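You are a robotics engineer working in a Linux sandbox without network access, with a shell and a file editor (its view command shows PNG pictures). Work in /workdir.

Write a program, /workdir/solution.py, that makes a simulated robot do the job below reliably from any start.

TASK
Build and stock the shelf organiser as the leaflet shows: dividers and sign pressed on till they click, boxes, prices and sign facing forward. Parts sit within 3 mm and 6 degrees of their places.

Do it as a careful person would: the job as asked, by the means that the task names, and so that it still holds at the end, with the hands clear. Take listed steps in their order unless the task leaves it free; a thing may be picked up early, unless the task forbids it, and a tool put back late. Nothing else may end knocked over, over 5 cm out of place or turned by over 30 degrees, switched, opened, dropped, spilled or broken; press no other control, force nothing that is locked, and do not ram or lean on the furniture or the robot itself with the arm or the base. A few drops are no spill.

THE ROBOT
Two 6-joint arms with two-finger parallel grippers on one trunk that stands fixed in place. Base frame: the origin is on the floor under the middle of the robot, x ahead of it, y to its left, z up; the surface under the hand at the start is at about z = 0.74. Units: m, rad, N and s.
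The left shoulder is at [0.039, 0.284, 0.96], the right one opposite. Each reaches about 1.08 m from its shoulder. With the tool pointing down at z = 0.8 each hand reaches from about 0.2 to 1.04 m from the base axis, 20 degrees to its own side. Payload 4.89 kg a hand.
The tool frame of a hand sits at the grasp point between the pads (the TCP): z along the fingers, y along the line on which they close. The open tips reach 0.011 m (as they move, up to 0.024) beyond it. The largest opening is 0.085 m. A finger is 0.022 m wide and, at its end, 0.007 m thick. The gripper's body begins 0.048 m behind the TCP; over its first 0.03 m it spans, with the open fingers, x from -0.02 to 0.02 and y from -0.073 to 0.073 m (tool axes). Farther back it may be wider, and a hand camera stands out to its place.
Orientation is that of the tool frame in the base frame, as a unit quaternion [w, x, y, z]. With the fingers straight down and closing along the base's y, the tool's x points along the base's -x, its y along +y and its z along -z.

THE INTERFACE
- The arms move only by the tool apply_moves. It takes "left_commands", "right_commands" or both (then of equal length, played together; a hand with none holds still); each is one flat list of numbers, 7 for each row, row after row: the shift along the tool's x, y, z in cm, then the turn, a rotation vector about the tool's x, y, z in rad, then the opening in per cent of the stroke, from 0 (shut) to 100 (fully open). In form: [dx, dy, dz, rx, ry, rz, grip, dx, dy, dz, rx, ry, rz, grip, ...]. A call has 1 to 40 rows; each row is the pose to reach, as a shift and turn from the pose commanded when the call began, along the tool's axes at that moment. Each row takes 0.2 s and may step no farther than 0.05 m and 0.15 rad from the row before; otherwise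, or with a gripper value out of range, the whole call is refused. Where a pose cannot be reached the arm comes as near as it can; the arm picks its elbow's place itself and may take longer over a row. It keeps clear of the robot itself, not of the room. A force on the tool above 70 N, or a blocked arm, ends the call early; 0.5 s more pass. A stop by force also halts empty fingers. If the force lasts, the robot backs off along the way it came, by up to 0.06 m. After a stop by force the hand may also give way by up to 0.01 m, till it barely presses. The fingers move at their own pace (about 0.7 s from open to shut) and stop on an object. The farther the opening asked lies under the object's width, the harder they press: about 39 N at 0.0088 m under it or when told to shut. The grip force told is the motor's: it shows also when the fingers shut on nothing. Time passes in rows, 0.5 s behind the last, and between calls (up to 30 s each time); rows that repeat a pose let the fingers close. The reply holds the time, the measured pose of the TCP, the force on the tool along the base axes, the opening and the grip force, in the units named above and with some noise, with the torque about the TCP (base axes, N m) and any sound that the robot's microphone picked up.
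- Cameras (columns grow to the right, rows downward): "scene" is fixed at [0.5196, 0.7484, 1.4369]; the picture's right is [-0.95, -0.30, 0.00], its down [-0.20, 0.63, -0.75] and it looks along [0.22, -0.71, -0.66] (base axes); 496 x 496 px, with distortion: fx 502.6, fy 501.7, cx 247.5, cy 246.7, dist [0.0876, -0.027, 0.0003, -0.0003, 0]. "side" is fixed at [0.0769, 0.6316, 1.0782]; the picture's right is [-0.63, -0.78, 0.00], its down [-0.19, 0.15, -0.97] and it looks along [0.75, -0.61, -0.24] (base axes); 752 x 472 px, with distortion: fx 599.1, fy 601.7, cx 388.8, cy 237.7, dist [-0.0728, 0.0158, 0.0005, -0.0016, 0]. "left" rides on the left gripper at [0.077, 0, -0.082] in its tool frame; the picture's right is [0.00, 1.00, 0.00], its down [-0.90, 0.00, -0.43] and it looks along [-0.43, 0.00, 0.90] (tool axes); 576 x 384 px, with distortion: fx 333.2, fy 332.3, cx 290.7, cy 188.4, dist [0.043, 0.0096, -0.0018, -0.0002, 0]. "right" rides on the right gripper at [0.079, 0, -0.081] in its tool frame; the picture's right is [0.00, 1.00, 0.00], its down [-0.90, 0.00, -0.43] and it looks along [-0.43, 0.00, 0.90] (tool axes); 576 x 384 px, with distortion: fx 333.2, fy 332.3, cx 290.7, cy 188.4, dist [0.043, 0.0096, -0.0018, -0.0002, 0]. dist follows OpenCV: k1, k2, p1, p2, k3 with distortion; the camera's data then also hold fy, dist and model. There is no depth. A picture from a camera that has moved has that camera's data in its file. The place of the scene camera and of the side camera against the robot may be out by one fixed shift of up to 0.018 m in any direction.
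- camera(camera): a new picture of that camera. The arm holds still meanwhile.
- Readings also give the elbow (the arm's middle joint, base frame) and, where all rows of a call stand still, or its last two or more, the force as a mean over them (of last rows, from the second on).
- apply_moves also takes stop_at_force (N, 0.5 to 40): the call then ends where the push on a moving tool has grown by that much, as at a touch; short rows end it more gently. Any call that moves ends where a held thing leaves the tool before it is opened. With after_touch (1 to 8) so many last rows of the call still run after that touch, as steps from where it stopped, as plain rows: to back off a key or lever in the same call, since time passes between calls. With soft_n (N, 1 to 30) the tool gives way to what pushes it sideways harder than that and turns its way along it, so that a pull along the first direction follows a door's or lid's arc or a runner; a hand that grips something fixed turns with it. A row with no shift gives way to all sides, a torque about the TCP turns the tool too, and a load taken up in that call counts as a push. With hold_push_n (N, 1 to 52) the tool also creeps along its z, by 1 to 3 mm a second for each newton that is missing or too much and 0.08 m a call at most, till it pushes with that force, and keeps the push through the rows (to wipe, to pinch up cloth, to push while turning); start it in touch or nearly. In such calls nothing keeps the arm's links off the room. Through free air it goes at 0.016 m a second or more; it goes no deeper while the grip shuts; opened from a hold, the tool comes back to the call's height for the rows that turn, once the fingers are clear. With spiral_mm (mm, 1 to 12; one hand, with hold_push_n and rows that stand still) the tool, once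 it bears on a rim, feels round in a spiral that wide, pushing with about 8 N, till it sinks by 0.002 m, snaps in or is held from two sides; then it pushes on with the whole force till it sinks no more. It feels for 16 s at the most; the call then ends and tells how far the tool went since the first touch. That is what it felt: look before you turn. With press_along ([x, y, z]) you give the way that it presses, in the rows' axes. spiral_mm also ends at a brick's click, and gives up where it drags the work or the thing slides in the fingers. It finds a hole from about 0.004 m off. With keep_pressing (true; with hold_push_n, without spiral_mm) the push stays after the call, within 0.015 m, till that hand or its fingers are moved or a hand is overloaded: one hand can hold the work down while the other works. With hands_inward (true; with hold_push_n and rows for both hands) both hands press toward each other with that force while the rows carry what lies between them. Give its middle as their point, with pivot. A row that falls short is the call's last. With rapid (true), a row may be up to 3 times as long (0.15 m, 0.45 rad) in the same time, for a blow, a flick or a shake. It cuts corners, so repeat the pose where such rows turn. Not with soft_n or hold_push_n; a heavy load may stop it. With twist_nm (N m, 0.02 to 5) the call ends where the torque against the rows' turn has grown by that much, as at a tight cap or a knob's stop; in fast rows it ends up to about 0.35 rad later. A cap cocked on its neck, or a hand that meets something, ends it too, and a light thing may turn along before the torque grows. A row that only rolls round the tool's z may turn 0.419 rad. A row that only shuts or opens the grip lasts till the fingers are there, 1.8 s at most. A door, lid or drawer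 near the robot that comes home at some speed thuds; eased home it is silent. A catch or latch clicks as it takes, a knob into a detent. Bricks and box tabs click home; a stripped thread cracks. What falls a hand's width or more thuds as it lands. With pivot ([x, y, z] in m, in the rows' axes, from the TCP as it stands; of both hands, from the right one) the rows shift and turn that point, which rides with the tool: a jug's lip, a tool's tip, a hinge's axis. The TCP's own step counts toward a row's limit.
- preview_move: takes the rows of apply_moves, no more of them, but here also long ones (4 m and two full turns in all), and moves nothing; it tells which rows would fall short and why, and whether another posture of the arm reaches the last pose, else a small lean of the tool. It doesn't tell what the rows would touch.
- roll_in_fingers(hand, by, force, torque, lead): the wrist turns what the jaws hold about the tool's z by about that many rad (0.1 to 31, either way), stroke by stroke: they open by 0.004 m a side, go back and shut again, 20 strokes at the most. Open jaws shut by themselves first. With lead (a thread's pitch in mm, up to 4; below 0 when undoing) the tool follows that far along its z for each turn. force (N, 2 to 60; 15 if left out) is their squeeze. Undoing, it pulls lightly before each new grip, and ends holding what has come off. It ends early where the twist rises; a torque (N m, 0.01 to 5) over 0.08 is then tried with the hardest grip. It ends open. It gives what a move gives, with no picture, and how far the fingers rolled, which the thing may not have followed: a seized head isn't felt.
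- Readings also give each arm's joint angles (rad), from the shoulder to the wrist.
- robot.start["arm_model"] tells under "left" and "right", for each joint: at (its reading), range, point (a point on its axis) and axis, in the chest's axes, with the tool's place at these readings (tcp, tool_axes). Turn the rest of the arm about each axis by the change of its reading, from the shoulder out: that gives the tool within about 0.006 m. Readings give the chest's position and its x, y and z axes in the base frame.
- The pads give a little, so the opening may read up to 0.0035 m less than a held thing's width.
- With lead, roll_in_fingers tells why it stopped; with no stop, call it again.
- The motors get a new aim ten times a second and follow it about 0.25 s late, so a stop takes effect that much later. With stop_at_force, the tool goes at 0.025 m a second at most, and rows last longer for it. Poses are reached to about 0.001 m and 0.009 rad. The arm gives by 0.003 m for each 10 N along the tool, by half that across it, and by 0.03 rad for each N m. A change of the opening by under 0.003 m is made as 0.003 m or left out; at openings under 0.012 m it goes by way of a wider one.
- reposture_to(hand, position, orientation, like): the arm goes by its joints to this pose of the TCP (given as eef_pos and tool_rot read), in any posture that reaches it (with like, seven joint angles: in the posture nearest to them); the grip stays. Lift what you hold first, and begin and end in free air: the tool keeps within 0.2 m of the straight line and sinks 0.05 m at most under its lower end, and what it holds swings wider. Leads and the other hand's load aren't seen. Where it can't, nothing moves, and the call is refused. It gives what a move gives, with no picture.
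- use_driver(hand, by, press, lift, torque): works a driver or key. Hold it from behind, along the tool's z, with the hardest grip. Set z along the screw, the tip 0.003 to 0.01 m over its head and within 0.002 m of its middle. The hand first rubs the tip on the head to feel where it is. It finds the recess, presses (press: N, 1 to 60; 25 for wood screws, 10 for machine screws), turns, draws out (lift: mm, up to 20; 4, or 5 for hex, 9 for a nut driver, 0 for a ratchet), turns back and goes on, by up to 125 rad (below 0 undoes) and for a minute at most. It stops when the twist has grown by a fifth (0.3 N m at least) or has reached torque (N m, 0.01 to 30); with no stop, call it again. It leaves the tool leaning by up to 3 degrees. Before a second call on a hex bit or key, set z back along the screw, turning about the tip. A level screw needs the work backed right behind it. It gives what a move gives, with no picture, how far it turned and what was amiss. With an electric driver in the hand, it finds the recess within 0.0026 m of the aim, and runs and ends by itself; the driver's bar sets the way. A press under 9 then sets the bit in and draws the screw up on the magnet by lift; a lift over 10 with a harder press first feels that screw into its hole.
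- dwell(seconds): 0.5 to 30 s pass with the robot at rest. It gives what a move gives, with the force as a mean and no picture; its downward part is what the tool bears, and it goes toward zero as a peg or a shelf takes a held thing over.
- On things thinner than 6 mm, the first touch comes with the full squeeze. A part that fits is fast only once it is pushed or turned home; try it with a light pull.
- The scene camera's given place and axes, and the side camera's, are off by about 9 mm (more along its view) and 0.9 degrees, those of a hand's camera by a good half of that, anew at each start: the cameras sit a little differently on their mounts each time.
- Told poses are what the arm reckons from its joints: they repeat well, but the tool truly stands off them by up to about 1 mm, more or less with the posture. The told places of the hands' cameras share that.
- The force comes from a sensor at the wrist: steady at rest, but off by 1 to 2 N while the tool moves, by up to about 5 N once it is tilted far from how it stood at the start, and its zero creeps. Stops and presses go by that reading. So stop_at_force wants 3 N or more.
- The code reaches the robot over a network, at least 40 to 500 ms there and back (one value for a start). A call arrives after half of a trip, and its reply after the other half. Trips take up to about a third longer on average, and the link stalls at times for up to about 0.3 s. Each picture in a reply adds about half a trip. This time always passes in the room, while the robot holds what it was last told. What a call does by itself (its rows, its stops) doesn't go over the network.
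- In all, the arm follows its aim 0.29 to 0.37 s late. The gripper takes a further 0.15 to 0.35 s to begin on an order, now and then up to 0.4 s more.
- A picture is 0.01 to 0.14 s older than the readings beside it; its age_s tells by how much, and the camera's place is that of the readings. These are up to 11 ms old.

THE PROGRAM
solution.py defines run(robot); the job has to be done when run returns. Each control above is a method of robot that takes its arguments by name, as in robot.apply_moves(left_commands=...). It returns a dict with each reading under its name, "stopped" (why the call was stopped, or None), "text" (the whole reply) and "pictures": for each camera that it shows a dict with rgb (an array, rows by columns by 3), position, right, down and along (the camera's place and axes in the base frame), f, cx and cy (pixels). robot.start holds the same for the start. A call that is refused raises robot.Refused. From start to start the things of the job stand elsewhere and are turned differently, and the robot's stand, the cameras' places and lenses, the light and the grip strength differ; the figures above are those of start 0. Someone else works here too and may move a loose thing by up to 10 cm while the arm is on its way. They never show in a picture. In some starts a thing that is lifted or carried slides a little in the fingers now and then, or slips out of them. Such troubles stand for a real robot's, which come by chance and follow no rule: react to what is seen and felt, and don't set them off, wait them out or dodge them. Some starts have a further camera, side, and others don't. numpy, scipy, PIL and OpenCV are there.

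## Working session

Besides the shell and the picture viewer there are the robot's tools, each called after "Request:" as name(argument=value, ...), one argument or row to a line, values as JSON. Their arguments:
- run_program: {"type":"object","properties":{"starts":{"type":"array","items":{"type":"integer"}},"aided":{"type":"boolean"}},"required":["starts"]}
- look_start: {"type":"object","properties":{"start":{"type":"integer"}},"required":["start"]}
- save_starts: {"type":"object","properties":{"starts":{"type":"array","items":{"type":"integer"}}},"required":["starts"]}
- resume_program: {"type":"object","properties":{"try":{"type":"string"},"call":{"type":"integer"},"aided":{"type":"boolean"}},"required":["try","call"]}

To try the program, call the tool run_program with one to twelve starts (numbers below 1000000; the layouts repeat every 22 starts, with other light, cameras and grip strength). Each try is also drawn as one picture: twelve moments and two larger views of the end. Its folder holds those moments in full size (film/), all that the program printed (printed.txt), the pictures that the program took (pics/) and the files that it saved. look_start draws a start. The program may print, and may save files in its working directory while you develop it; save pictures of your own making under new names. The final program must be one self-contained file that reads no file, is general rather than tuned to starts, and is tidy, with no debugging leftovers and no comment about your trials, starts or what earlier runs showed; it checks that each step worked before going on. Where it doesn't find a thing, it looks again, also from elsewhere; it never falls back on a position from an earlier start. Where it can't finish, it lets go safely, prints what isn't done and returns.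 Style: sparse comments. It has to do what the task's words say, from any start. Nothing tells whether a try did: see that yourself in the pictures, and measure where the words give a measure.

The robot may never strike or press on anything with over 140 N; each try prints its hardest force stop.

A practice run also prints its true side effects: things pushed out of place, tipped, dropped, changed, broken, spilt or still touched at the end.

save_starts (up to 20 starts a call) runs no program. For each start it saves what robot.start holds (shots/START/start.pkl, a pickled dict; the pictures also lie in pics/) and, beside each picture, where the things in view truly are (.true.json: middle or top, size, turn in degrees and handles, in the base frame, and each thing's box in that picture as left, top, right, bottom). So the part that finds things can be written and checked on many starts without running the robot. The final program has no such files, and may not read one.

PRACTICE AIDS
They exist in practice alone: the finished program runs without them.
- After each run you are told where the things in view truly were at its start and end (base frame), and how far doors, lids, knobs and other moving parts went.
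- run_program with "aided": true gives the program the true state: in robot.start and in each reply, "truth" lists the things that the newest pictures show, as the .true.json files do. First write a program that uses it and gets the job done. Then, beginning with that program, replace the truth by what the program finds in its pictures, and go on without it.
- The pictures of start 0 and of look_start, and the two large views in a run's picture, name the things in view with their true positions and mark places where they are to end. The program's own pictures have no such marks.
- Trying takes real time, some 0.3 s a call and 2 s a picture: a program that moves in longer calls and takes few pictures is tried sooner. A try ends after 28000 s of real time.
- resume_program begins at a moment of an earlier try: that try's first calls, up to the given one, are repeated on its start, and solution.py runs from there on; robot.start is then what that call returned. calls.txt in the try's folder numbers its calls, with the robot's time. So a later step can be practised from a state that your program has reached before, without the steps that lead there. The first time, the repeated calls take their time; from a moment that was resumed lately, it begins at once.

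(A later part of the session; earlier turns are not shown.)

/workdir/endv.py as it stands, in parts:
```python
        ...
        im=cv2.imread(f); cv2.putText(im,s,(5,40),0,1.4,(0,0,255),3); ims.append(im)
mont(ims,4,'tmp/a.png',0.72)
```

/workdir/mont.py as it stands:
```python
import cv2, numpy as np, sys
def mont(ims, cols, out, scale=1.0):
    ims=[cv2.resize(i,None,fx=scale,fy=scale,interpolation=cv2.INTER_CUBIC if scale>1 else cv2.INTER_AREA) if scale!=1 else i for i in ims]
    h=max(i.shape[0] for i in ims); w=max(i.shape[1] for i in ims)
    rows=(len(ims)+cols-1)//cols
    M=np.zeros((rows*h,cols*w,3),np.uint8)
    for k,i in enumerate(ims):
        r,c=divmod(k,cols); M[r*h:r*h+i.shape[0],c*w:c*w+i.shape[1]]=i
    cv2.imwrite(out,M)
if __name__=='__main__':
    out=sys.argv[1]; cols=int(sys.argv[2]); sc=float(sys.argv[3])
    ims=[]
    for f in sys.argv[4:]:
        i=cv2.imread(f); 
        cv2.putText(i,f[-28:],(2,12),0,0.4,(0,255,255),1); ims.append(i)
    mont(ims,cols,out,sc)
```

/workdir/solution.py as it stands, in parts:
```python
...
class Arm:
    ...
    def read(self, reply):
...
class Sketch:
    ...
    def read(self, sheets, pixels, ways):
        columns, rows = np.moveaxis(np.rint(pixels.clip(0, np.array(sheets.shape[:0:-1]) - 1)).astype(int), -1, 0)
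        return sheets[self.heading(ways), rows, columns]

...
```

Request:
run_program(
  starts=[82,83,84,85,86,87,89,90,91,92,102],
)

```text
start 82: the program ran to its end; ended at 2157 s after 1031 calls; force stops 0; side effects: none; picture: runs/033_start82/film.png
truly, at the start (base frame, m): shelf organiser base middle [0.84, 0.095, 0.75], turned 90.0 degrees; clear front stop middle [0.674, 0.414, 0.776], turned -92.0 degrees; clear front stop middle [0.719, 0.412, 0.776], turned -92.0 degrees; clear front stop middle [0.764, 0.41, 0.776], turned -92.0 degrees; grey back stop middle [0.672, 0.31, 0.786], turned -92.0 degrees; grey back stop middle [0.717, 0.308, 0.786], turned -92.0 degrees; grey back stop middle [0.762, 0.306, 0.786], turned -92.0 degrees; pink rose mask box middle [1.084, -0.175, 0.8], turned -137.0 degrees; pink rose mask box middle [0.668, -0.277, 0.8], turned 142.0 degrees; pink price clip middle [0.654, 0.045, 0.758], turned 77.0 degrees; teal sea spray box middle [0.86, -0.272, 0.8], turned -108.0 degrees; teal sea spray box middle [0.789, -0.169, 0.8], turned 43.0 degrees; teal price clip middle [0.885, -0.1, 0.758], turned 142.0 degrees; orange ginger tonic box middle [0.709, -0.132, 0.8], turned -77.0 degrees; orange ginger tonic box middle [0.747, -0.297, 0.8], turned 75.0 degrees; orange price clip middle [0.722, -0.407, 0.758], turned -173.0 degrees
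truly, at the end (base frame, m): shelf organiser base middle [0.824, 0.079, 0.75], turned 89.0 degrees; clear front stop middle [0.899, 0.163, 0.784], turned -91.0 degrees; clear front stop middle [0.898, 0.079, 0.784], turned 89.0 degrees; clear front stop middle [0.897, -0.007, 0.784], turned 89.0 degrees; grey back stop middle [0.787, 0.164, 0.794], turned 90.0 degrees; grey back stop middle [0.787, 0.08, 0.794], turned -91.0 degrees; grey back stop middle [0.785, -0.006, 0.794], turned -91.0 degrees; pink rose mask box middle [0.863, -0.005, 0.812], turned 89.0 degrees; pink rose mask box middle [0.815, -0.007, 0.812], turned 89.0 degrees; pink price clip middle [0.897, -0.008, 0.808], turned 89.0 degrees; teal sea spray box middle [0.864, 0.078, 0.812], turned 90.0 degrees; teal sea spray box middle [0.814, 0.077, 0.812], turned 89.0 degrees; teal price clip middle [0.899, 0.078, 0.808], turned 89.0 degrees; orange ginger tonic box middle [0.814, 0.163, 0.812], turned 89.0 degrees; orange ginger tonic box middle [0.865, 0.164, 0.812], turned 89.0 degrees; orange price clip middle [0.899, 0.163, 0.808], turned 89.0 degrees
the divider slipped out of the fingers; trying again
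the fingers missed the divider; trying again
the back stop slipped out of the fingers; trying again
the back stop slipped out of the fingers; trying again
the orange price clip slipped out of the fingers; trying again
the pink box is not in its place; trying again
the orange box is not in its place; trying again
The organiser is built and stocked.

start 83: the program ran to its end; ended at 1797 s after 851 calls; force stops 0; side effects: none; picture: runs/033_start83/film.png
truly, at the start (base frame, m): shelf organiser base middle [0.875, 0.107, 0.75], turned -15.0 degrees; clear front stop middle [0.712, 0.504, 0.776], turned -90.0 degrees; clear front stop middle [0.757, 0.504, 0.776], turned -90.0 degrees; clear front stop middle [0.802, 0.504, 0.776], turned -90.0 degrees; grey back stop middle [0.713, 0.4, 0.786], turned -90.0 degrees; grey back stop middle [0.758, 0.4, 0.786], turned -90.0 degrees; grey back stop middle [0.803, 0.4, 0.786], turned -90.0 degrees; pink rose mask box middle [0.668, -0.226, 0.8], turned -160.0 degrees; pink rose mask box middle [0.953, -0.344, 0.8], turned -132.0 degrees; pink price clip middle [0.649, -0.018, 0.758], turned -92.0 degrees; teal sea spray box middle [1.02, -0.147, 0.8], turned 4.0 degrees; teal sea spray box middle [0.735, -0.123, 0.8], turned 122.0 degrees; teal price clip middle [0.666, 0.08, 0.758], turned 151.0 degrees; orange ginger tonic box middle [0.704, -0.349, 0.8], turned 13.0 degrees; orange ginger tonic box middle [0.758, -0.223, 0.8], turned -118.0 degrees; orange price clip middle [0.891, -0.209, 0.758], turned -42.0 degrees
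truly, at the end (base frame, m): shelf organiser base middle [0.774, 0.13, 0.75], turned -13.0 degrees; clear front stop middle [0.675, 0.076, 0.784], turned 167.0 degrees; clear front stop middle [0.758, 0.057, 0.784], turned 167.0 degrees; clear front stop middle [0.841, 0.038, 0.784], turned 167.0 degrees; grey back stop middle [0.7, 0.186, 0.794], turned 167.0 degrees; grey back stop middle [0.866, 0.148, 0.794], turned 167.0 degrees; grey back stop middle [0.783, 0.167, 0.794], turned 167.0 degrees; pink rose mask box middle [0.693, 0.158, 0.812], turned -13.0 degrees; pink rose mask box middle [0.682, 0.11, 0.812], turned -13.0 degrees; pink price clip middle [0.675, 0.076, 0.808], turned -13.0 degrees; teal sea spray box middle [0.765, 0.091, 0.812], turned -12.0 degrees; teal sea spray box middle [0.776, 0.14, 0.812], turned -12.0 degrees; teal price clip middle [0.758, 0.057, 0.808], turned -13.0 degrees; orange ginger tonic box middle [0.847, 0.072, 0.812], turned -13.0 degrees; orange ginger tonic box middle [0.86, 0.12, 0.812], turned -13.0 degrees; orange price clip middle [0.84, 0.038, 0.808], turned -13.0 degrees
The organiser is built and stocked.

start 84: the program ran to its end; ended at 1790 s after 800 calls; force stops 0; side effects: none; picture: runs/033_start84/film.png
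truly, at the start (base frame, m): shelf organiser base middle [0.848, 0.052, 0.75], turned -91.0 degrees; clear front stop middle [0.661, 0.369, 0.776], turned -80.0 degrees; clear front stop middle [0.705, 0.377, 0.776], turned -80.0 degrees; clear front stop middle [0.749, 0.385, 0.776], turned -80.0 degrees; grey back stop middle [0.681, 0.267, 0.786], turned -80.0 degrees; grey back stop middle [0.725, 0.275, 0.786], turned -80.0 degrees; grey back stop middle [0.769, 0.283, 0.786], turned -80.0 degrees; pink rose mask box middle [0.828, -0.325, 0.8], turned -143.0 degrees; pink rose mask box middle [0.783, -0.494, 0.8], turned 126.0 degrees; pink price clip middle [0.665, -0.125, 0.758], turned -97.0 degrees; teal sea spray box middle [0.876, -0.435, 0.8], turned 80.0 degrees; teal sea spray box middle [0.659, 0.126, 0.8], turned -146.0 degrees; teal price clip middle [0.688, -0.013, 0.758], turned 122.0 degrees; orange ginger tonic box middle [0.682, -0.279, 0.8], turned 114.0 degrees; orange ginger tonic box middle [1.005, -0.046, 0.8], turned -73.0 degrees; orange price clip middle [0.817, -0.243, 0.758], turned 68.0 degrees
truly, at the end (base frame, m): shelf organiser base middle [0.819, 0.037, 0.75], turned -91.0 degrees; clear front stop middle [0.745, 0.038, 0.784], turned -91.0 degrees; clear front stop middle [0.745, 0.122, 0.784], turned -91.0 degrees; clear front stop middle [0.743, -0.047, 0.784], turned -91.0 degrees; grey back stop middle [0.855, -0.049, 0.794], turned -91.0 degrees; grey back stop middle [0.856, 0.036, 0.794], turned -91.0 degrees; grey back stop middle [0.858, 0.121, 0.794], turned -91.0 degrees; pink rose mask box middle [0.829, 0.121, 0.812], turned -91.0 degrees; pink rose mask box middle [0.78, 0.123, 0.812], turned -90.0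 degrees; pink price clip middle [0.745, 0.122, 0.808], turned -91.0 degrees; teal sea spray box middle [0.778, 0.035, 0.812], turned -91.0 degrees; teal sea spray box middle [0.828, 0.037, 0.812], turned -91.0 degrees; teal price clip middle [0.744, 0.038, 0.808], turned -91.0 degrees; orange ginger tonic box middle [0.777, -0.047, 0.812], turned -91.0 degrees; orange ginger tonic box middle [0.827, -0.048, 0.812], turned -91.0 degrees; orange price clip middle [0.743, -0.047, 0.808], turned -91.0 degrees
The organiser is built and stocked.

start 85: the program ran to its end; ended at 2736 s after 1088 calls; force stops 0; side effects: none; picture: runs/033_start85/film.png
truly, at the start (base frame, m): shelf organiser base middle [0.851, -0.05, 0.75], turned -91.0 degrees; clear front stop middle [0.668, 0.272, 0.776], turned -92.0 degrees; clear front stop middle [0.713, 0.27, 0.776], turned -92.0 degrees; clear front stop middle [0.758, 0.268, 0.776], turned -92.0 degrees; grey back stop middle [0.666, 0.168, 0.786], turned -92.0 degrees; grey back stop middle [0.711, 0.166, 0.786], turned -92.0 degrees; grey back stop middle [0.756, 0.164, 0.786], turned -92.0 degrees; pink rose mask box middle [0.763, -0.357, 0.8], turned -34.0 degrees; pink rose mask box middle [0.688, -0.154, 0.8], turned 140.0 degrees; pink price clip middle [0.785, -0.62, 0.758], turned 31.0 degrees; teal sea spray box middle [0.853, -0.505, 0.8], turned -72.0 degrees; teal sea spray box middle [0.663, -0.022, 0.8], turned 174.0 degrees; teal price clip middle [0.757, -0.473, 0.758], turned 102.0 degrees; orange ginger tonic box middle [0.674, -0.399, 0.8], turned -88.0 degrees; orange ginger tonic box middle [1.056, -0.365, 0.8], turned -93.0 degrees; orange price clip middle [0.766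, -0.226, 0.758], turned -4.0 degrees
truly, at the end (base frame, m): shelf organiser base middle [0.832, -0.063, 0.75], turned -90.0 degrees; clear front stop middle [0.757, -0.147, 0.784], turned -90.0 degrees; clear front stop middle [0.758, -0.063, 0.784], turned 90.0 degrees; clear front stop middle [0.759, 0.022, 0.784], turned 90.0 degrees; grey back stop middle [0.869, -0.148, 0.794], turned -90.0 degrees; grey back stop middle [0.87, -0.063, 0.794], turned -90.0 degrees; grey back stop middle [0.87, 0.021, 0.794], turned -90.0 degrees; pink rose mask box middle [0.792, 0.022, 0.812], turned -90.0 degrees; pink rose mask box middle [0.842, 0.021, 0.812], turned -90.0 degrees; pink price clip middle [0.758, 0.022, 0.808], turned -90.0 degrees; teal sea spray box middle [0.791, -0.063, 0.812], turned -90.0 degrees; teal sea spray box middle [0.841, -0.065, 0.812], turned -90.0 degrees; teal price clip middle [0.759, -0.063, 0.808], turned -90.0 degrees; orange ginger tonic box middle [0.841, -0.147, 0.812], turned -90.0 degrees; orange ginger tonic box middle [0.791, -0.147, 0.812], turned -90.0 degrees; orange price clip middle [0.758, -0.148, 0.808], turned -90.0 degrees
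the divider slipped out of the fingers; trying again
the divider slipped out of the fingers; trying again
the back stop slipped out of the fingers; trying again
the front stop slipped out of the fingers; trying again
the pink box slipped out of the fingers; trying again
the orange box slipped out of the fingers; trying again
The organiser is built and stocked.

start 86: the program ran to its end; ended at 1779 s after 850 calls; force stops 0; side effects: none; picture: runs/033_start86/film.png
truly, at the start (base frame, m): shelf organiser base middle [0.866, 0.087, 0.75], turned 167.0 degrees; clear front stop middle [0.647, 0.426, 0.776], turned -95.0 degrees; clear front stop middle [0.692, 0.421, 0.776], turned -95.0 degrees; clear front stop middle [0.737, 0.417, 0.776], turned -95.0 degrees; grey back stop middle [0.64, 0.322, 0.786], turned -95.0 degrees; grey back stop middle [0.685, 0.318, 0.786], turned -95.0 degrees; grey back stop middle [0.73, 0.314, 0.786], turned -95.0 degrees; pink rose mask box middle [0.68, -0.126, 0.8], turned -18.0 degrees; pink rose mask box middle [0.9, -0.095, 0.8], turned 179.0 degrees; pink price clip middle [0.742, -0.303, 0.758], turned -42.0 degrees; teal sea spray box middle [0.883, -0.248, 0.8], turned 162.0 degrees; teal sea spray box middle [0.792, -0.208, 0.8], turned 83.0 degrees; teal price clip middle [0.768, -0.07, 0.758], turned -12.0 degrees; orange ginger tonic box middle [0.918, -0.47, 0.8], turned 25.0 degrees; orange ginger tonic box middle [1.022, -0.199, 0.8], turned -72.0 degrees; orange price clip middle [0.761, -0.398, 0.758], turned -81.0 degrees
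truly, at the end (base frame, m): shelf organiser base middle [0.76, 0.12, 0.75], turned 163.0 degrees; clear front stop middle [0.7, 0.216, 0.784], turned 163.0 degrees; clear front stop middle [0.781, 0.191, 0.784], turned 163.0 degrees; clear front stop middle [0.864, 0.167, 0.784], turned 163.0 degrees; grey back stop middle [0.668, 0.109, 0.794], turned 163.0 degrees; grey back stop middle [0.749, 0.084, 0.794], turned 163.0 degrees; grey back stop middle [0.831, 0.059, 0.794], turned 163.0 degrees; pink rose mask box middle [0.854, 0.133, 0.812], turned 163.0 degrees; pink rose mask box middle [0.84, 0.087, 0.812], turned 163.0 degrees; pink price clip middle [0.863, 0.167, 0.808], turned 163.0 degrees; teal sea spray box middle [0.773, 0.16, 0.812], turned 164.0 degrees; teal sea spray box middle [0.758, 0.112, 0.812], turned 163.0 degrees; teal price clip middle [0.782, 0.191, 0.808], turned 163.0 degrees; orange ginger tonic box middle [0.678, 0.137, 0.812], turned 163.0 degrees; orange ginger tonic box middle [0.69, 0.184, 0.812], turned 163.0 degrees; orange price clip middle [0.701, 0.217, 0.808], turned 163.0 degrees
the pink box is not in its place; trying again
The organiser is built and stocked.

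start 87: the program ran to its end; ended at 2093 s after 898 calls; force stops 0; side effects: none; picture: runs/033_start87/film.png
truly, at the start (base frame, m): shelf organiser base middle [0.87, -0.009, 0.75], turned -91.0 degrees; clear front stop middle [0.664, 0.376, 0.776], turned -89.0 degrees; clear front stop middle [0.709, 0.377, 0.776], turned -89.0 degrees; clear front stop middle [0.754, 0.378, 0.776], turned -89.0 degrees; grey back stop middle [0.669, 0.272, 0.786], turned -89.0 degrees; grey back stop middle [0.714, 0.273, 0.786], turned -89.0 degrees; grey back stop middle [0.759, 0.274, 0.786], turned -89.0 degrees; pink rose mask box middle [0.732, -0.429, 0.8], turned -169.0 degrees; pink rose mask box middle [0.849, -0.495, 0.8], turned 53.0 degrees; pink price clip middle [0.71, -0.228, 0.758], turned 175.0 degrees; teal sea spray box middle [1.059, -0.277, 0.8], turned -41.0 degrees; teal sea spray box middle [0.685, 0.017, 0.8], turned -143.0 degrees; teal price clip middle [0.691, -0.078, 0.758], turned 158.0 degrees; orange ginger tonic box middle [0.652, -0.378, 0.8], turned 112.0 degrees; orange ginger tonic box middle [1.056, -0.133, 0.8], turned 158.0 degrees; orange price clip middle [0.716, -0.164, 0.758], turned 56.0 degrees
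truly, at the end (base frame, m): shelf organiser base middle [0.833, 0.02, 0.75], turned -91.0 degrees; clear front stop middle [0.758, -0.064, 0.784], turned 90.0 degrees; clear front stop middle [0.759, 0.021, 0.784], turned 89.0 degrees; clear front stop middle [0.76, 0.106, 0.784], turned 90.0 degrees; grey back stop middle [0.87, -0.065, 0.794], turned -90.0 degrees; grey back stop middle [0.871, 0.019, 0.794], turned -91.0 degrees; grey back stop middle [0.872, 0.105, 0.794], turned -91.0 degrees; pink rose mask box middle [0.843, 0.106, 0.812], turned -90.0 degrees; pink rose mask box middle [0.794, 0.106, 0.812], turned -91.0 degrees; pink price clip middle [0.76, 0.106, 0.808], turned -90.0 degrees; teal sea spray box middle [0.792, 0.022, 0.812], turned -91.0 degrees; teal sea spray box middle [0.842, 0.02, 0.812], turned -90.0 degrees; teal price clip middle [0.76, 0.021, 0.808], turned -90.0 degrees; orange ginger tonic box middle [0.791, -0.064, 0.812], turned -90.0 degrees; orange ginger tonic box middle [0.841, -0.065, 0.812], turned -91.0 degrees; orange price clip middle [0.758, -0.064, 0.808], turned -90.0 degrees
the pink price clip is not in its place; trying again
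The organiser is built and stocked.

start 89: the program ran to its end; ended at 1850 s after 846 calls; force stops 0; side effects: none; picture: runs/033_start89/film.png
truly, at the start (base frame, m): shelf organiser base middle [0.762, 0.111, 0.75], turned -14.0 degrees; clear front stop middle [0.661, 0.452, 0.776], turned -99.0 degrees; clear front stop middle [0.706, 0.445, 0.776], turned -99.0 degrees; clear front stop middle [0.75, 0.438, 0.776], turned -99.0 degrees; grey back stop middle [0.647, 0.349, 0.786], turned -99.0 degrees; grey back stop middle [0.692, 0.342, 0.786], turned -99.0 degrees; grey back stop middle [0.736, 0.335, 0.786], turned -99.0 degrees; pink rose mask box middle [0.972, 0.005, 0.8], turned 104.0 degrees; pink rose mask box middle [0.894, -0.466, 0.8], turned -106.0 degrees; pink price clip middle [0.664, -0.383, 0.758], turned 39.0 degrees; teal sea spray box middle [1.061, -0.167, 0.8], turned -52.0 degrees; teal sea spray box middle [0.786, -0.407, 0.8], turned 10.0 degrees; teal price clip middle [0.732, -0.182, 0.758], turned 170.0 degrees; orange ginger tonic box middle [0.735, -0.256, 0.8], turned -97.0 degrees; orange ginger tonic box middle [0.815, -0.108, 0.8], turned -66.0 degrees; orange price clip middle [0.624, -0.236, 0.758], turned 94.0 degrees
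truly, at the end (base frame, m): shelf organiser base middle [0.762, 0.111, 0.75], turned -14.0 degrees; clear front stop middle [0.828, 0.019, 0.784], turned 166.0 degrees; clear front stop middle [0.662, 0.059, 0.784], turned 166.0 degrees; clear front stop middle [0.745, 0.039, 0.784], turned 166.0 degrees; grey back stop middle [0.854, 0.128, 0.794], turned 166.0 degrees; grey back stop middle [0.771, 0.148, 0.794], turned 166.0 degrees; grey back stop middle [0.689, 0.168, 0.794], turned 166.0 degrees; pink rose mask box middle [0.681, 0.142, 0.812], turned -14.0 degrees; pink rose mask box middle [0.67, 0.092, 0.812], turned -14.0 degrees; pink price clip middle [0.663, 0.059, 0.808], turned -14.0 degrees; teal sea spray box middle [0.753, 0.073, 0.812], turned -13.0 degrees; teal sea spray box middle [0.765, 0.12, 0.812], turned -14.0 degrees; teal price clip middle [0.745, 0.039, 0.808], turned -14.0 degrees; orange ginger tonic box middle [0.835, 0.052, 0.812], turned -14.0 degrees; orange ginger tonic box middle [0.847, 0.101, 0.812], turned -13.0 degrees; orange price clip middle [0.827, 0.019, 0.808], turned -14.0 degrees
the divider slipped out of the fingers; trying again
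the divider slipped out of the fingers; trying again
the divider slipped out of the fingers; trying again
the fingers struck the teal price clip; trying again
the sign is not where it was; trying again
the sign is not where it was; trying again
The organiser is built and stocked.

start 90: the program ran to its end; ended at 1778 s after 805 calls; force stops 0; side effects: none; picture: runs/033_start90/film.png
truly, at the start (base frame, m): shelf organiser base middle [0.845, 0.07, 0.75], turned -90.0 degrees; clear front stop middle [0.701, 0.425, 0.776], turned -89.0 degrees; clear front stop middle [0.746, 0.426, 0.776], turned -89.0 degrees; clear front stop middle [0.791, 0.426, 0.776], turned -89.0 degrees; grey back stop middle [0.703, 0.321, 0.786], turned -89.0 degrees; grey back stop middle [0.748, 0.322, 0.786], turned -89.0 degrees; grey back stop middle [0.793, 0.322, 0.786], turned -89.0 degrees; pink rose mask box middle [0.835, -0.246, 0.8], turned 9.0 degrees; pink rose mask box middle [0.728, -0.34, 0.8], turned 112.0 degrees; pink price clip middle [0.741, -0.255, 0.758], turned 8.0 degrees; teal sea spray box middle [0.912, -0.405, 0.8], turned 121.0 degrees; teal sea spray box middle [0.804, -0.389, 0.8], turned 6.0 degrees; teal price clip middle [0.671, 0.131, 0.758], turned 59.0 degrees; orange ginger tonic box middle [0.879, -0.162, 0.8], turned -177.0 degrees; orange ginger tonic box middle [0.657, -0.032, 0.8], turned -133.0 degrees; orange price clip middle [0.725, -0.157, 0.758], turned -4.0 degrees
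truly, at the end (base frame, m): shelf organiser base middle [0.845, 0.07, 0.75], turned -90.0 degrees; clear front stop middle [0.771, -0.015, 0.784], turned 90.0 degrees; clear front stop middle [0.772, 0.07, 0.784], turned 90.0 degrees; clear front stop middle [0.773, 0.155, 0.784], turned 90.0 degrees; grey back stop middle [0.883, -0.016, 0.794], turned -90.0 degrees; grey back stop middle [0.883, 0.069, 0.794], turned 90.0 degrees; grey back stop middle [0.884, 0.154, 0.794], turned 90.0 degrees; pink rose mask box middle [0.856, 0.155, 0.812], turned -90.0 degrees; pink rose mask box middle [0.806, 0.154, 0.812], turned -91.0 degrees; pink price clip middle [0.773, 0.156, 0.808], turned -90.0 degrees; teal sea spray box middle [0.806, 0.071, 0.812], turned -90.0 degrees; teal sea spray box middle [0.855, 0.07, 0.812], turned -90.0 degrees; teal price clip middle [0.772, 0.07, 0.808], turned -90.0 degrees; orange ginger tonic box middle [0.854, -0.015, 0.812], turned -90.0 degrees; orange ginger tonic box middle [0.804, -0.014, 0.812], turned -91.0 degrees; orange price clip middle [0.771, -0.015, 0.808], turned -90.0 degrees
the fingers struck the divider; trying again
The organiser is built and stocked.

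start 91: the program ran to its end; ended at 1889 s after 830 calls; force stops 0; side effects: none; picture: runs/033_start91/film.png
truly, at the start (base frame, m): shelf organiser base middle [0.845, 0.1, 0.75], turned -90.0 degrees; clear front stop middle [0.685, 0.436, 0.776], turned -78.0 degrees; clear front stop middle [0.729, 0.445, 0.776], turned -78.0 degrees; clear front stop middle [0.772, 0.455, 0.776], turned -78.0 degrees; grey back stop middle [0.709, 0.335, 0.786], turned -78.0 degrees; grey back stop middle [0.753, 0.344, 0.786], turned -78.0 degrees; grey back stop middle [0.797, 0.354, 0.786], turned -78.0 degrees; pink rose mask box middle [0.784, -0.095, 0.8], turned 91.0 degrees; pink rose mask box middle [0.661, -0.196, 0.8], turned 35.0 degrees; pink price clip middle [1.017, -0.338, 0.758], turned -105.0 degrees; teal sea spray box middle [0.911, -0.223, 0.8], turned 159.0 degrees; teal sea spray box middle [0.756, -0.367, 0.8], turned -38.0 degrees; teal price clip middle [0.659, 0.011, 0.758], turned -93.0 degrees; orange ginger tonic box middle [0.822, -0.23, 0.8], turned 126.0 degrees; orange ginger tonic box middle [0.679, -0.069, 0.8], turned 57.0 degrees; orange price clip middle [0.759, -0.456, 0.758], turned 104.0 degrees
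truly, at the end (base frame, m): shelf organiser base middle [0.845, 0.1, 0.75], turned -90.0 degrees; clear front stop middle [0.772, 0.099, 0.784], turned 90.0 degrees; clear front stop middle [0.771, 0.184, 0.784], turned 90.0 degrees; clear front stop middle [0.771, 0.014, 0.784], turned 90.0 degrees; grey back stop middle [0.883, 0.014, 0.794], turned 90.0 degrees; grey back stop middle [0.883, 0.1, 0.794], turned -90.0 degrees; grey back stop middle [0.884, 0.185, 0.794], turned -90.0 degrees; pink rose mask box middle [0.854, 0.184, 0.812], turned -90.0 degrees; pink rose mask box middle [0.804, 0.184, 0.812], turned -90.0 degrees; pink price clip middle [0.771, 0.183, 0.808], turned -90.0 degrees; teal sea spray box middle [0.855, 0.1, 0.812], turned -90.0 degrees; teal sea spray box middle [0.804, 0.1, 0.812], turned -90.0 degrees; teal price clip middle [0.772, 0.1, 0.808], turned -90.0 degrees; orange ginger tonic box middle [0.804, 0.015, 0.812], turned -90.0 degrees; orange ginger tonic box middle [0.853, 0.014, 0.812], turned -90.0 degrees; orange price clip middle [0.771, 0.015, 0.808], turned -90.0 degrees
the divider is not where it was; trying again
the divider slipped out of the fingers; trying again
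The organiser is built and stocked.

start 92: the program ran to its end; ended at 1708 s after 827 calls; force stops 0; side effects: none; picture: runs/033_start92/film.png
truly, at the start (base frame, m): shelf organiser base middle [0.897, 0.041, 0.75], turned -115.0 degrees; clear front stop middle [0.695, 0.408, 0.776], turned -98.0 degrees; clear front stop middle [0.739, 0.402, 0.776], turned -98.0 degrees; clear front stop middle [0.784, 0.396, 0.776], turned -98.0 degrees; grey back stop middle [0.683, 0.305, 0.786], turned -98.0 degrees; grey back stop middle [0.727, 0.299, 0.786], turned -98.0 degrees; grey back stop middle [0.772, 0.293, 0.786], turned -98.0 degrees; pink rose mask box middle [0.685, -0.03, 0.8], turned 179.0 degrees; pink rose mask box middle [0.715, -0.489, 0.8], turned 9.0 degrees; pink price clip middle [0.695, -0.274, 0.758], turned -39.0 degrees; teal sea spray box middle [0.763, -0.372, 0.8], turned 17.0 degrees; teal sea spray box middle [0.657, 0.092, 0.8], turned 95.0 degrees; teal price clip middle [0.939, -0.41, 0.758], turned -138.0 degrees; orange ginger tonic box middle [0.696, -0.187, 0.8], turned -85.0 degrees; orange ginger tonic box middle [0.823, -0.236, 0.8], turned -135.0 degrees; orange price clip middle [0.702, -0.11, 0.758], turned -53.0 degrees
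truly, at the end (base frame, m): shelf organiser base middle [0.841, 0.125, 0.75], turned -115.0 degrees; clear front stop middle [0.738, 0.079, 0.784], turned -115.0 degrees; clear front stop middle [0.774, 0.156, 0.784], turned -115.0 degrees; clear front stop middle [0.81, 0.233, 0.784], turned -115.0 degrees; grey back stop middle [0.839, 0.032, 0.794], turned -115.0 degrees; grey back stop middle [0.875, 0.109, 0.794], turned -115.0 degrees; grey back stop middle [0.912, 0.185, 0.794], turned -115.0 degrees; pink rose mask box middle [0.886, 0.199, 0.812], turned -115.0 degrees; pink rose mask box middle [0.842, 0.219, 0.812], turned -116.0 degrees; pink price clip middle [0.81, 0.233, 0.808], turned -115.0 degrees; teal sea spray box middle [0.805, 0.142, 0.812], turned -116.0 degrees; teal sea spray box middle [0.85, 0.12, 0.812], turned -115.0 degrees; teal price clip middle [0.774, 0.156, 0.808], turned -115.0 degrees; orange ginger tonic box middle [0.813, 0.043, 0.812], turned -115.0 degrees; orange ginger tonic box middle [0.768, 0.065, 0.812], turned -115.0 degrees; orange price clip middle [0.738, 0.08, 0.808], turned -115.0 degrees
The organiser is built and stocked.

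start 102: the program ran to its end; ended at 2206 s after 961 calls; force stops 0; side effects: none; picture: runs/033_start102/film.png
truly, at the start (base frame, m): shelf organiser base middle [0.912, 0.011, 0.75], turned 176.0 degrees; clear front stop middle [0.663, 0.286, 0.776], turned -71.0 degrees; clear front stop middle [0.705, 0.301, 0.776], turned -71.0 degrees; clear front stop middle [0.748, 0.315, 0.776], turned -71.0 degrees; grey back stop middle [0.698, 0.188, 0.786], turned -71.0 degrees; grey back stop middle [0.741, 0.203, 0.786], turned -71.0 degrees; grey back stop middle [0.783, 0.218, 0.786], turned -71.0 degrees; pink rose mask box middle [0.945, -0.168, 0.8], turned 123.0 degrees; pink rose mask box middle [0.787, -0.433, 0.8], turned -63.0 degrees; pink price clip middle [0.754, -0.521, 0.758], turned 69.0 degrees; teal sea spray box middle [0.734, -0.251, 0.8], turned 55.0 degrees; teal sea spray box middle [0.681, -0.074, 0.8], turned -89.0 degrees; teal price clip middle [0.779, -0.127, 0.758], turned 144.0 degrees; orange ginger tonic box middle [0.652, -0.204, 0.8], turned -167.0 degrees; orange ginger tonic box middle [0.833, -0.213, 0.8], turned 83.0 degrees; orange price clip middle [0.969, -0.472, 0.758], turned -168.0 degrees
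truly, at the end (base frame, m): shelf organiser base middle [0.775, 0.016, 0.75], turned 174.0 degrees; clear front stop middle [0.698, 0.099, 0.784], turned -6.0 degrees; clear front stop middle [0.782, 0.09, 0.784], turned -6.0 degrees; clear front stop middle [0.867, 0.081, 0.784], turned -6.0 degrees; grey back stop middle [0.771, -0.021, 0.794], turned -5.0 degrees; grey back stop middle [0.686, -0.013, 0.794], turned -6.0 degrees; grey back stop middle [0.856, -0.03, 0.794], turned -6.0 degrees; pink rose mask box middle [0.859, -0.002, 0.812], turned 174.0 degrees; pink rose mask box middle [0.864, 0.048, 0.812], turned 175.0 degrees; pink price clip middle [0.867, 0.081, 0.808], turned 174.0 degrees; teal sea spray box middle [0.779, 0.058, 0.812], turned 174.0 degrees; teal sea spray box middle [0.775, 0.007, 0.812], turned 175.0 degrees; teal price clip middle [0.782, 0.09, 0.808], turned 174.0 degrees; orange ginger tonic box middle [0.69, 0.017, 0.812], turned 174.0 degrees; orange ginger tonic box middle [0.694, 0.065, 0.812], turned 175.0 degrees; orange price clip middle [0.697, 0.099, 0.808], turned 174.0 degrees
the fingers missed the divider; trying again
the teal box is not in its place; trying again
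The organiser is built and stocked.
```

```bash
cd /workdir; python3 - <<'E'
s=open('meas.py').read()
new='''D={
82:"824 79 89|863 -5 89,815 -7 89,864 78 90,814 77 89,814 163 89,865 164 89|897 -8 89,899 78 89,899 163 89|899 163 -91,898 79 89,897 -7 89|787 164 90,787 80 -91,785 -6 -91",
83:"774 130 -13|693 158 -13,682 110 -13,765 91 -12,776 140 -12,847 72 -13,860 120 -13|675 76 -13,758 57 -13,840 38 -13|675 76 167,758 57 167,841 38 167|700 186 167,866 148 167,783 167 167",
84:"819 37 -91|829 121 -91,780 123 -90,778 35 -91,828 37 -91,777 -47 -91,827 -48 -91|745 122 -91,744 38 -91,743 -47 -91|745 38 -91,745 122 -91,743 -47 -91|855 -49 -91,856 36 -91,858 121 -91",
85:"832 -63 -90|792 22 -90,842 21 -90,791 -63 -90,841 -65 -90,841 -147 -90,791 -147 -90|758 22 -90,759 -63 -90,758 -148 -90|757 -147 -90,758 -63 90,759 22 90|869 -148 -90,870 -63 -90,870 21 -90",
86:"760 120 163|854 133 163,840 87 163,773 160 164,758 112 163,678 137 163,690 184 163|863 167 163,782 191 163,701 217 163|700 216 163,781 191 163,864 167 163|668 109 163,749 84 163,831 59 163",
87:"833 20 -91|843 106 -90,794 106 -91,792 22 -91,842 20 -90,791 -64 -90,841 -65 -91|760 106 -90,760 21 -90,758 -64 -90|758 -64 90,759 21 89,760 106 90|870 -65 -90,871 19 -91,872 105 -91",
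89:"762 111 -14|681 142 -14,670 92 -14,753 73 -13,765 120 -14,835 52 -14,847 101 -13|663 59 -14,745 39 -14,827 19 -14|828 19 166,662 59 166,745 39 166|854 128 166,771 148 166,689 168 166",
90:"845 70 -90|856 155 -90,806 154 -91,806 71 -90,855 70 -90,854 -15 -90,804 -14 -91|773 156 -90,772 70 -90,771 -15 -90|771 -15 90,772 70 90,773 155 90|883 -16 -90,883 69 90,884 154 90",
91:"845 100 -90|854 184 -90,804 184 -90,855 100 -90,804 100 -90,804 15 -90,853 14 -90|771 183 -90,772 100 -90,771 15 -90|772 99 90,771 184 90,771 14 90|883 14 90,883 100 -90,884 185 -90",
92:"841 125 -115|886 199 -115,842 219 -116,805 142 -116,850 120 -115,813 43 -115,768 65 -115|810 233 -115,774 156 -115,738 80 -115|738 79 -115,774 156 -115,810 233 -115|839 32 -115,875 109 -115,912 185 -115",
102:"775 16 174|859 -2 174,864 48 175,779 58 174,775 7 175,690 17 174,694 65 175|867 81 174,782 90 174,697 99 174|698 99 -6,782 90 -6,867 81 -6|771 -21 -5,686 -13 -6,856 -30 -6"}
'''
exec(s[:s.index('D={')]+new+s[s.index('L=('):])
import cv2,glob,os
from mont import mont
ims=[]
for st in (82,83,84,85,86,87,89,90,91,92,102):
    fs=sorted(glob.glob(f'runs/033_start{st}/pics/*.png'),key=lambda f:int(os.path.basename(f).split('_')[0]))[-4:]
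    I=[cv2.imread(f) for f in fs]; red=[((i[...,2]>2.5*i[...,1].astype(float))&(i[...,2]>2.2*i[...,0].astype(float))&(i[...,2]>50)).sum() for i in I]
    im=I[int(np.argmax(red))]; cv2.putText(im,str(st),(5,40),0,1.4,(0,0,255),3); ims.append(im)
mont(ims,3,'tmp/a.png',0.9)
E
grep -c slipped runs/031_start*/printed.txt runs/033_start*/printed.txt | awk -F: '{n+=$2; k+=($2>0)} END {print "slips",n,"in",k}'; cat runs/031_start*/printed.txt runs/033_start*/printed.txt | sed -E 's/the (pink |teal |orange )?(price clip|box|divider|back stop|front stop|sign|base)/X/' | sort | uniq -c; cmp solution.py runs/033_start102/solution.py && echo same; grep -n "open(\|pickle\|note(\|truth\|import" solution.py; grep -n "#" solution.py | grep -v -- "-----"
```

```text
82  box 2.7mm 1deg  clip 1.1mm 0deg  front 1.3mm 0deg  back 1.0mm 1deg
83  box 1.2mm 1deg  clip 1.1mm 0deg  front 1.1mm 0deg  back 0.6mm 0deg
84  box 2.8mm 1deg  clip 2.0mm 0deg  front 2.0mm 0deg  back 1.0mm 0deg
85  box 2.0mm 0deg  clip 1.0mm 0deg  front 1.4mm 0deg  back 1.0mm 0deg
86  box 2.1mm 1deg  clip 1.5mm 0deg  front 1.5mm 0deg  back 0.8mm 0deg
87  box 1.4mm 1deg  clip 1.0mm 1deg  front 0.6mm 1deg  back 0.8mm 1deg
89  box 1.9mm 1deg  clip 1.6mm 0deg  front 1.5mm 0deg  back 0.8mm 0deg
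90  box 2.0mm 1deg  clip 2.2mm 0deg  front 2.0mm 0deg  back 1.4mm 0deg
91  box 1.4mm 0deg  clip 2.0mm 0deg  front 1.4mm 0deg  back 1.0mm 0deg
92  box 1.8mm 1deg  clip 0.8mm 0deg  front 0.3mm 0deg  back 1.2mm 0deg
102  box 1.7mm 1deg  clip 1.3mm 0deg  front 0.8mm 0deg  back 0.8mm 1deg
slips 26 in 10
     23 The organiser is built and stocked.
      9 X is not in its place; trying again
      4 X is not where it was; trying again
     26 X slipped out of the fingers; trying again
      4 the fingers missed X; trying again
      2 the fingers struck X; trying again
      1 the left hand was stopped on its way; trying again
same
2:import copy
3:import itertools
4:from collections import namedtuple
5:from contextlib import suppress
6:from functools import cached_property
8:import cv2
9:import numpy as np
10:from scipy.spatial.transform import Rotation
729:# The cosine of the most glancing view in which a glossy face keeps its colours.
1314:# Rounds of a search: the offset of a fresh overview, if any; how far off to look; the score that will do.
1901:# Steps before which the parts that are not clicked on are inspected.
```

View /workdir/tmp/a.png

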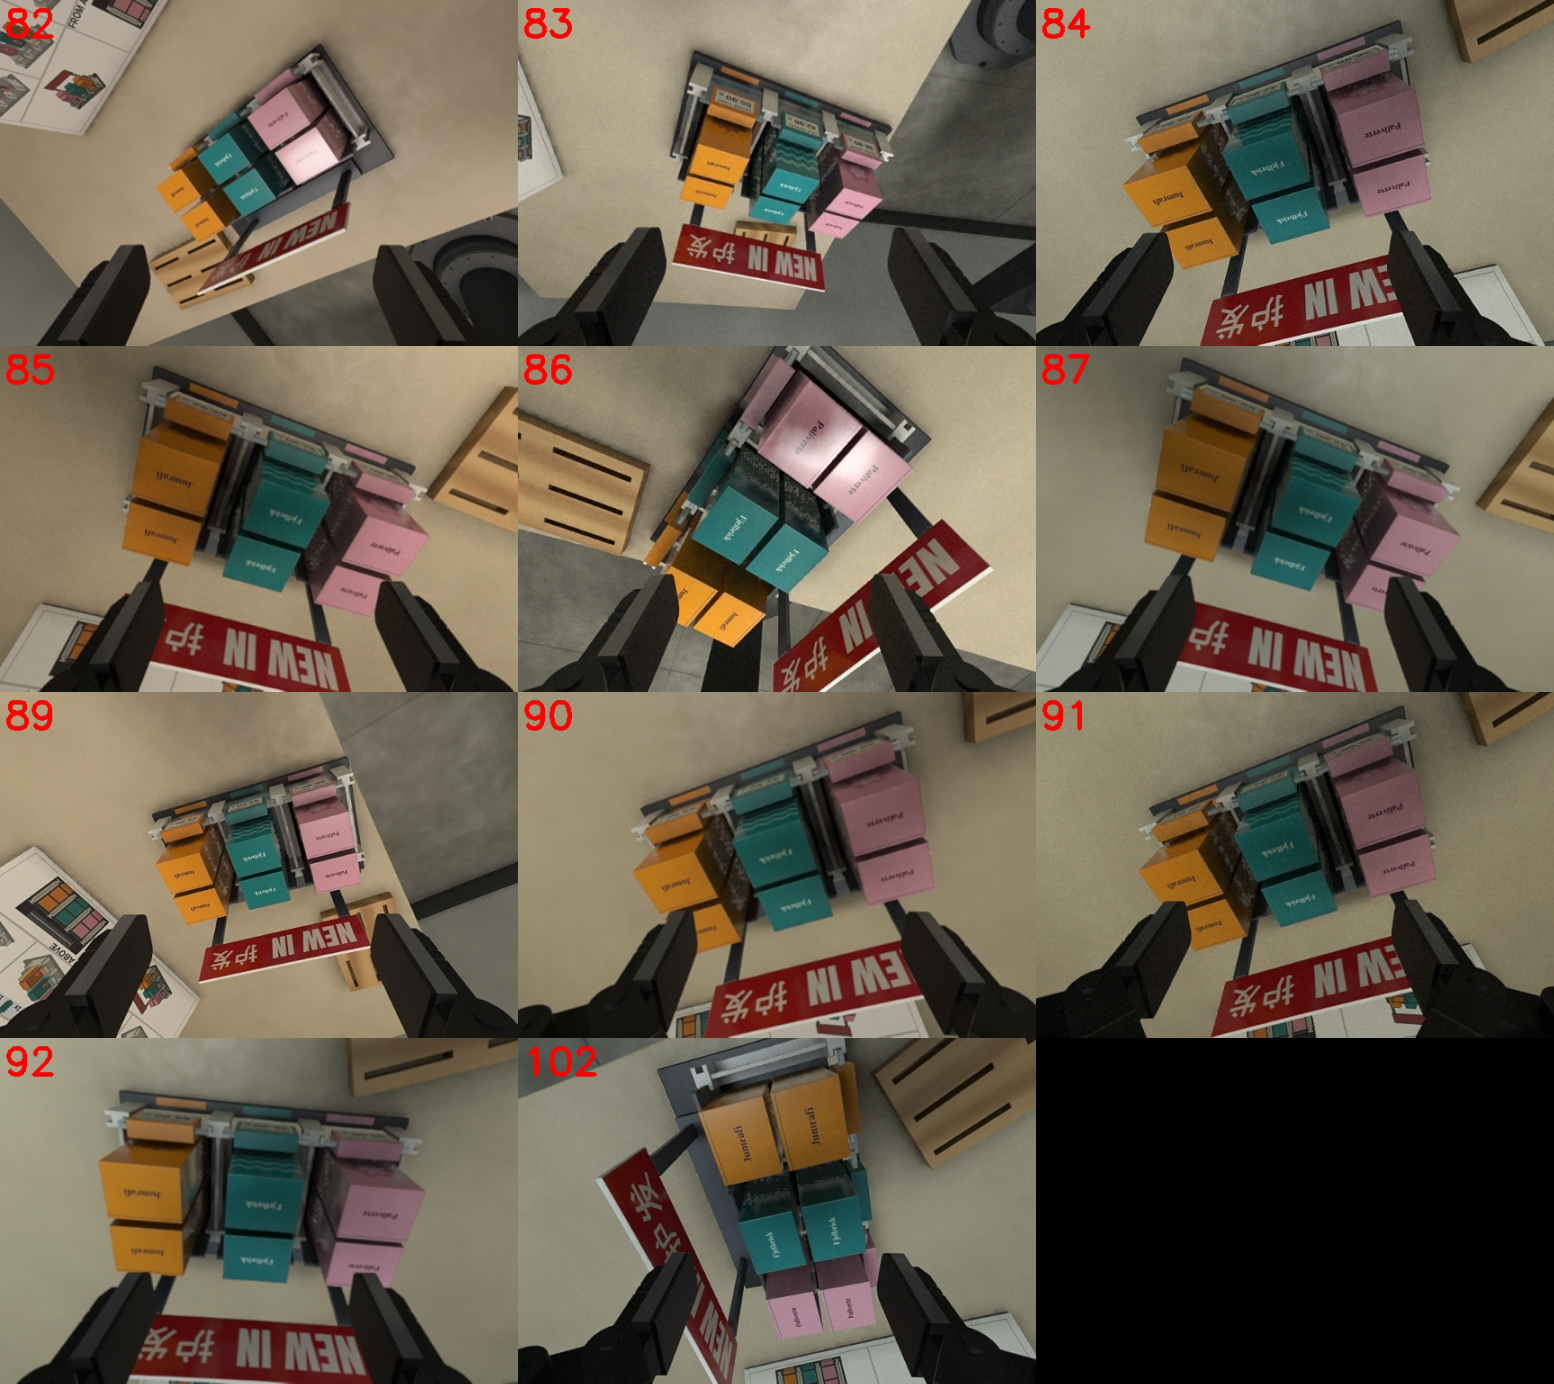

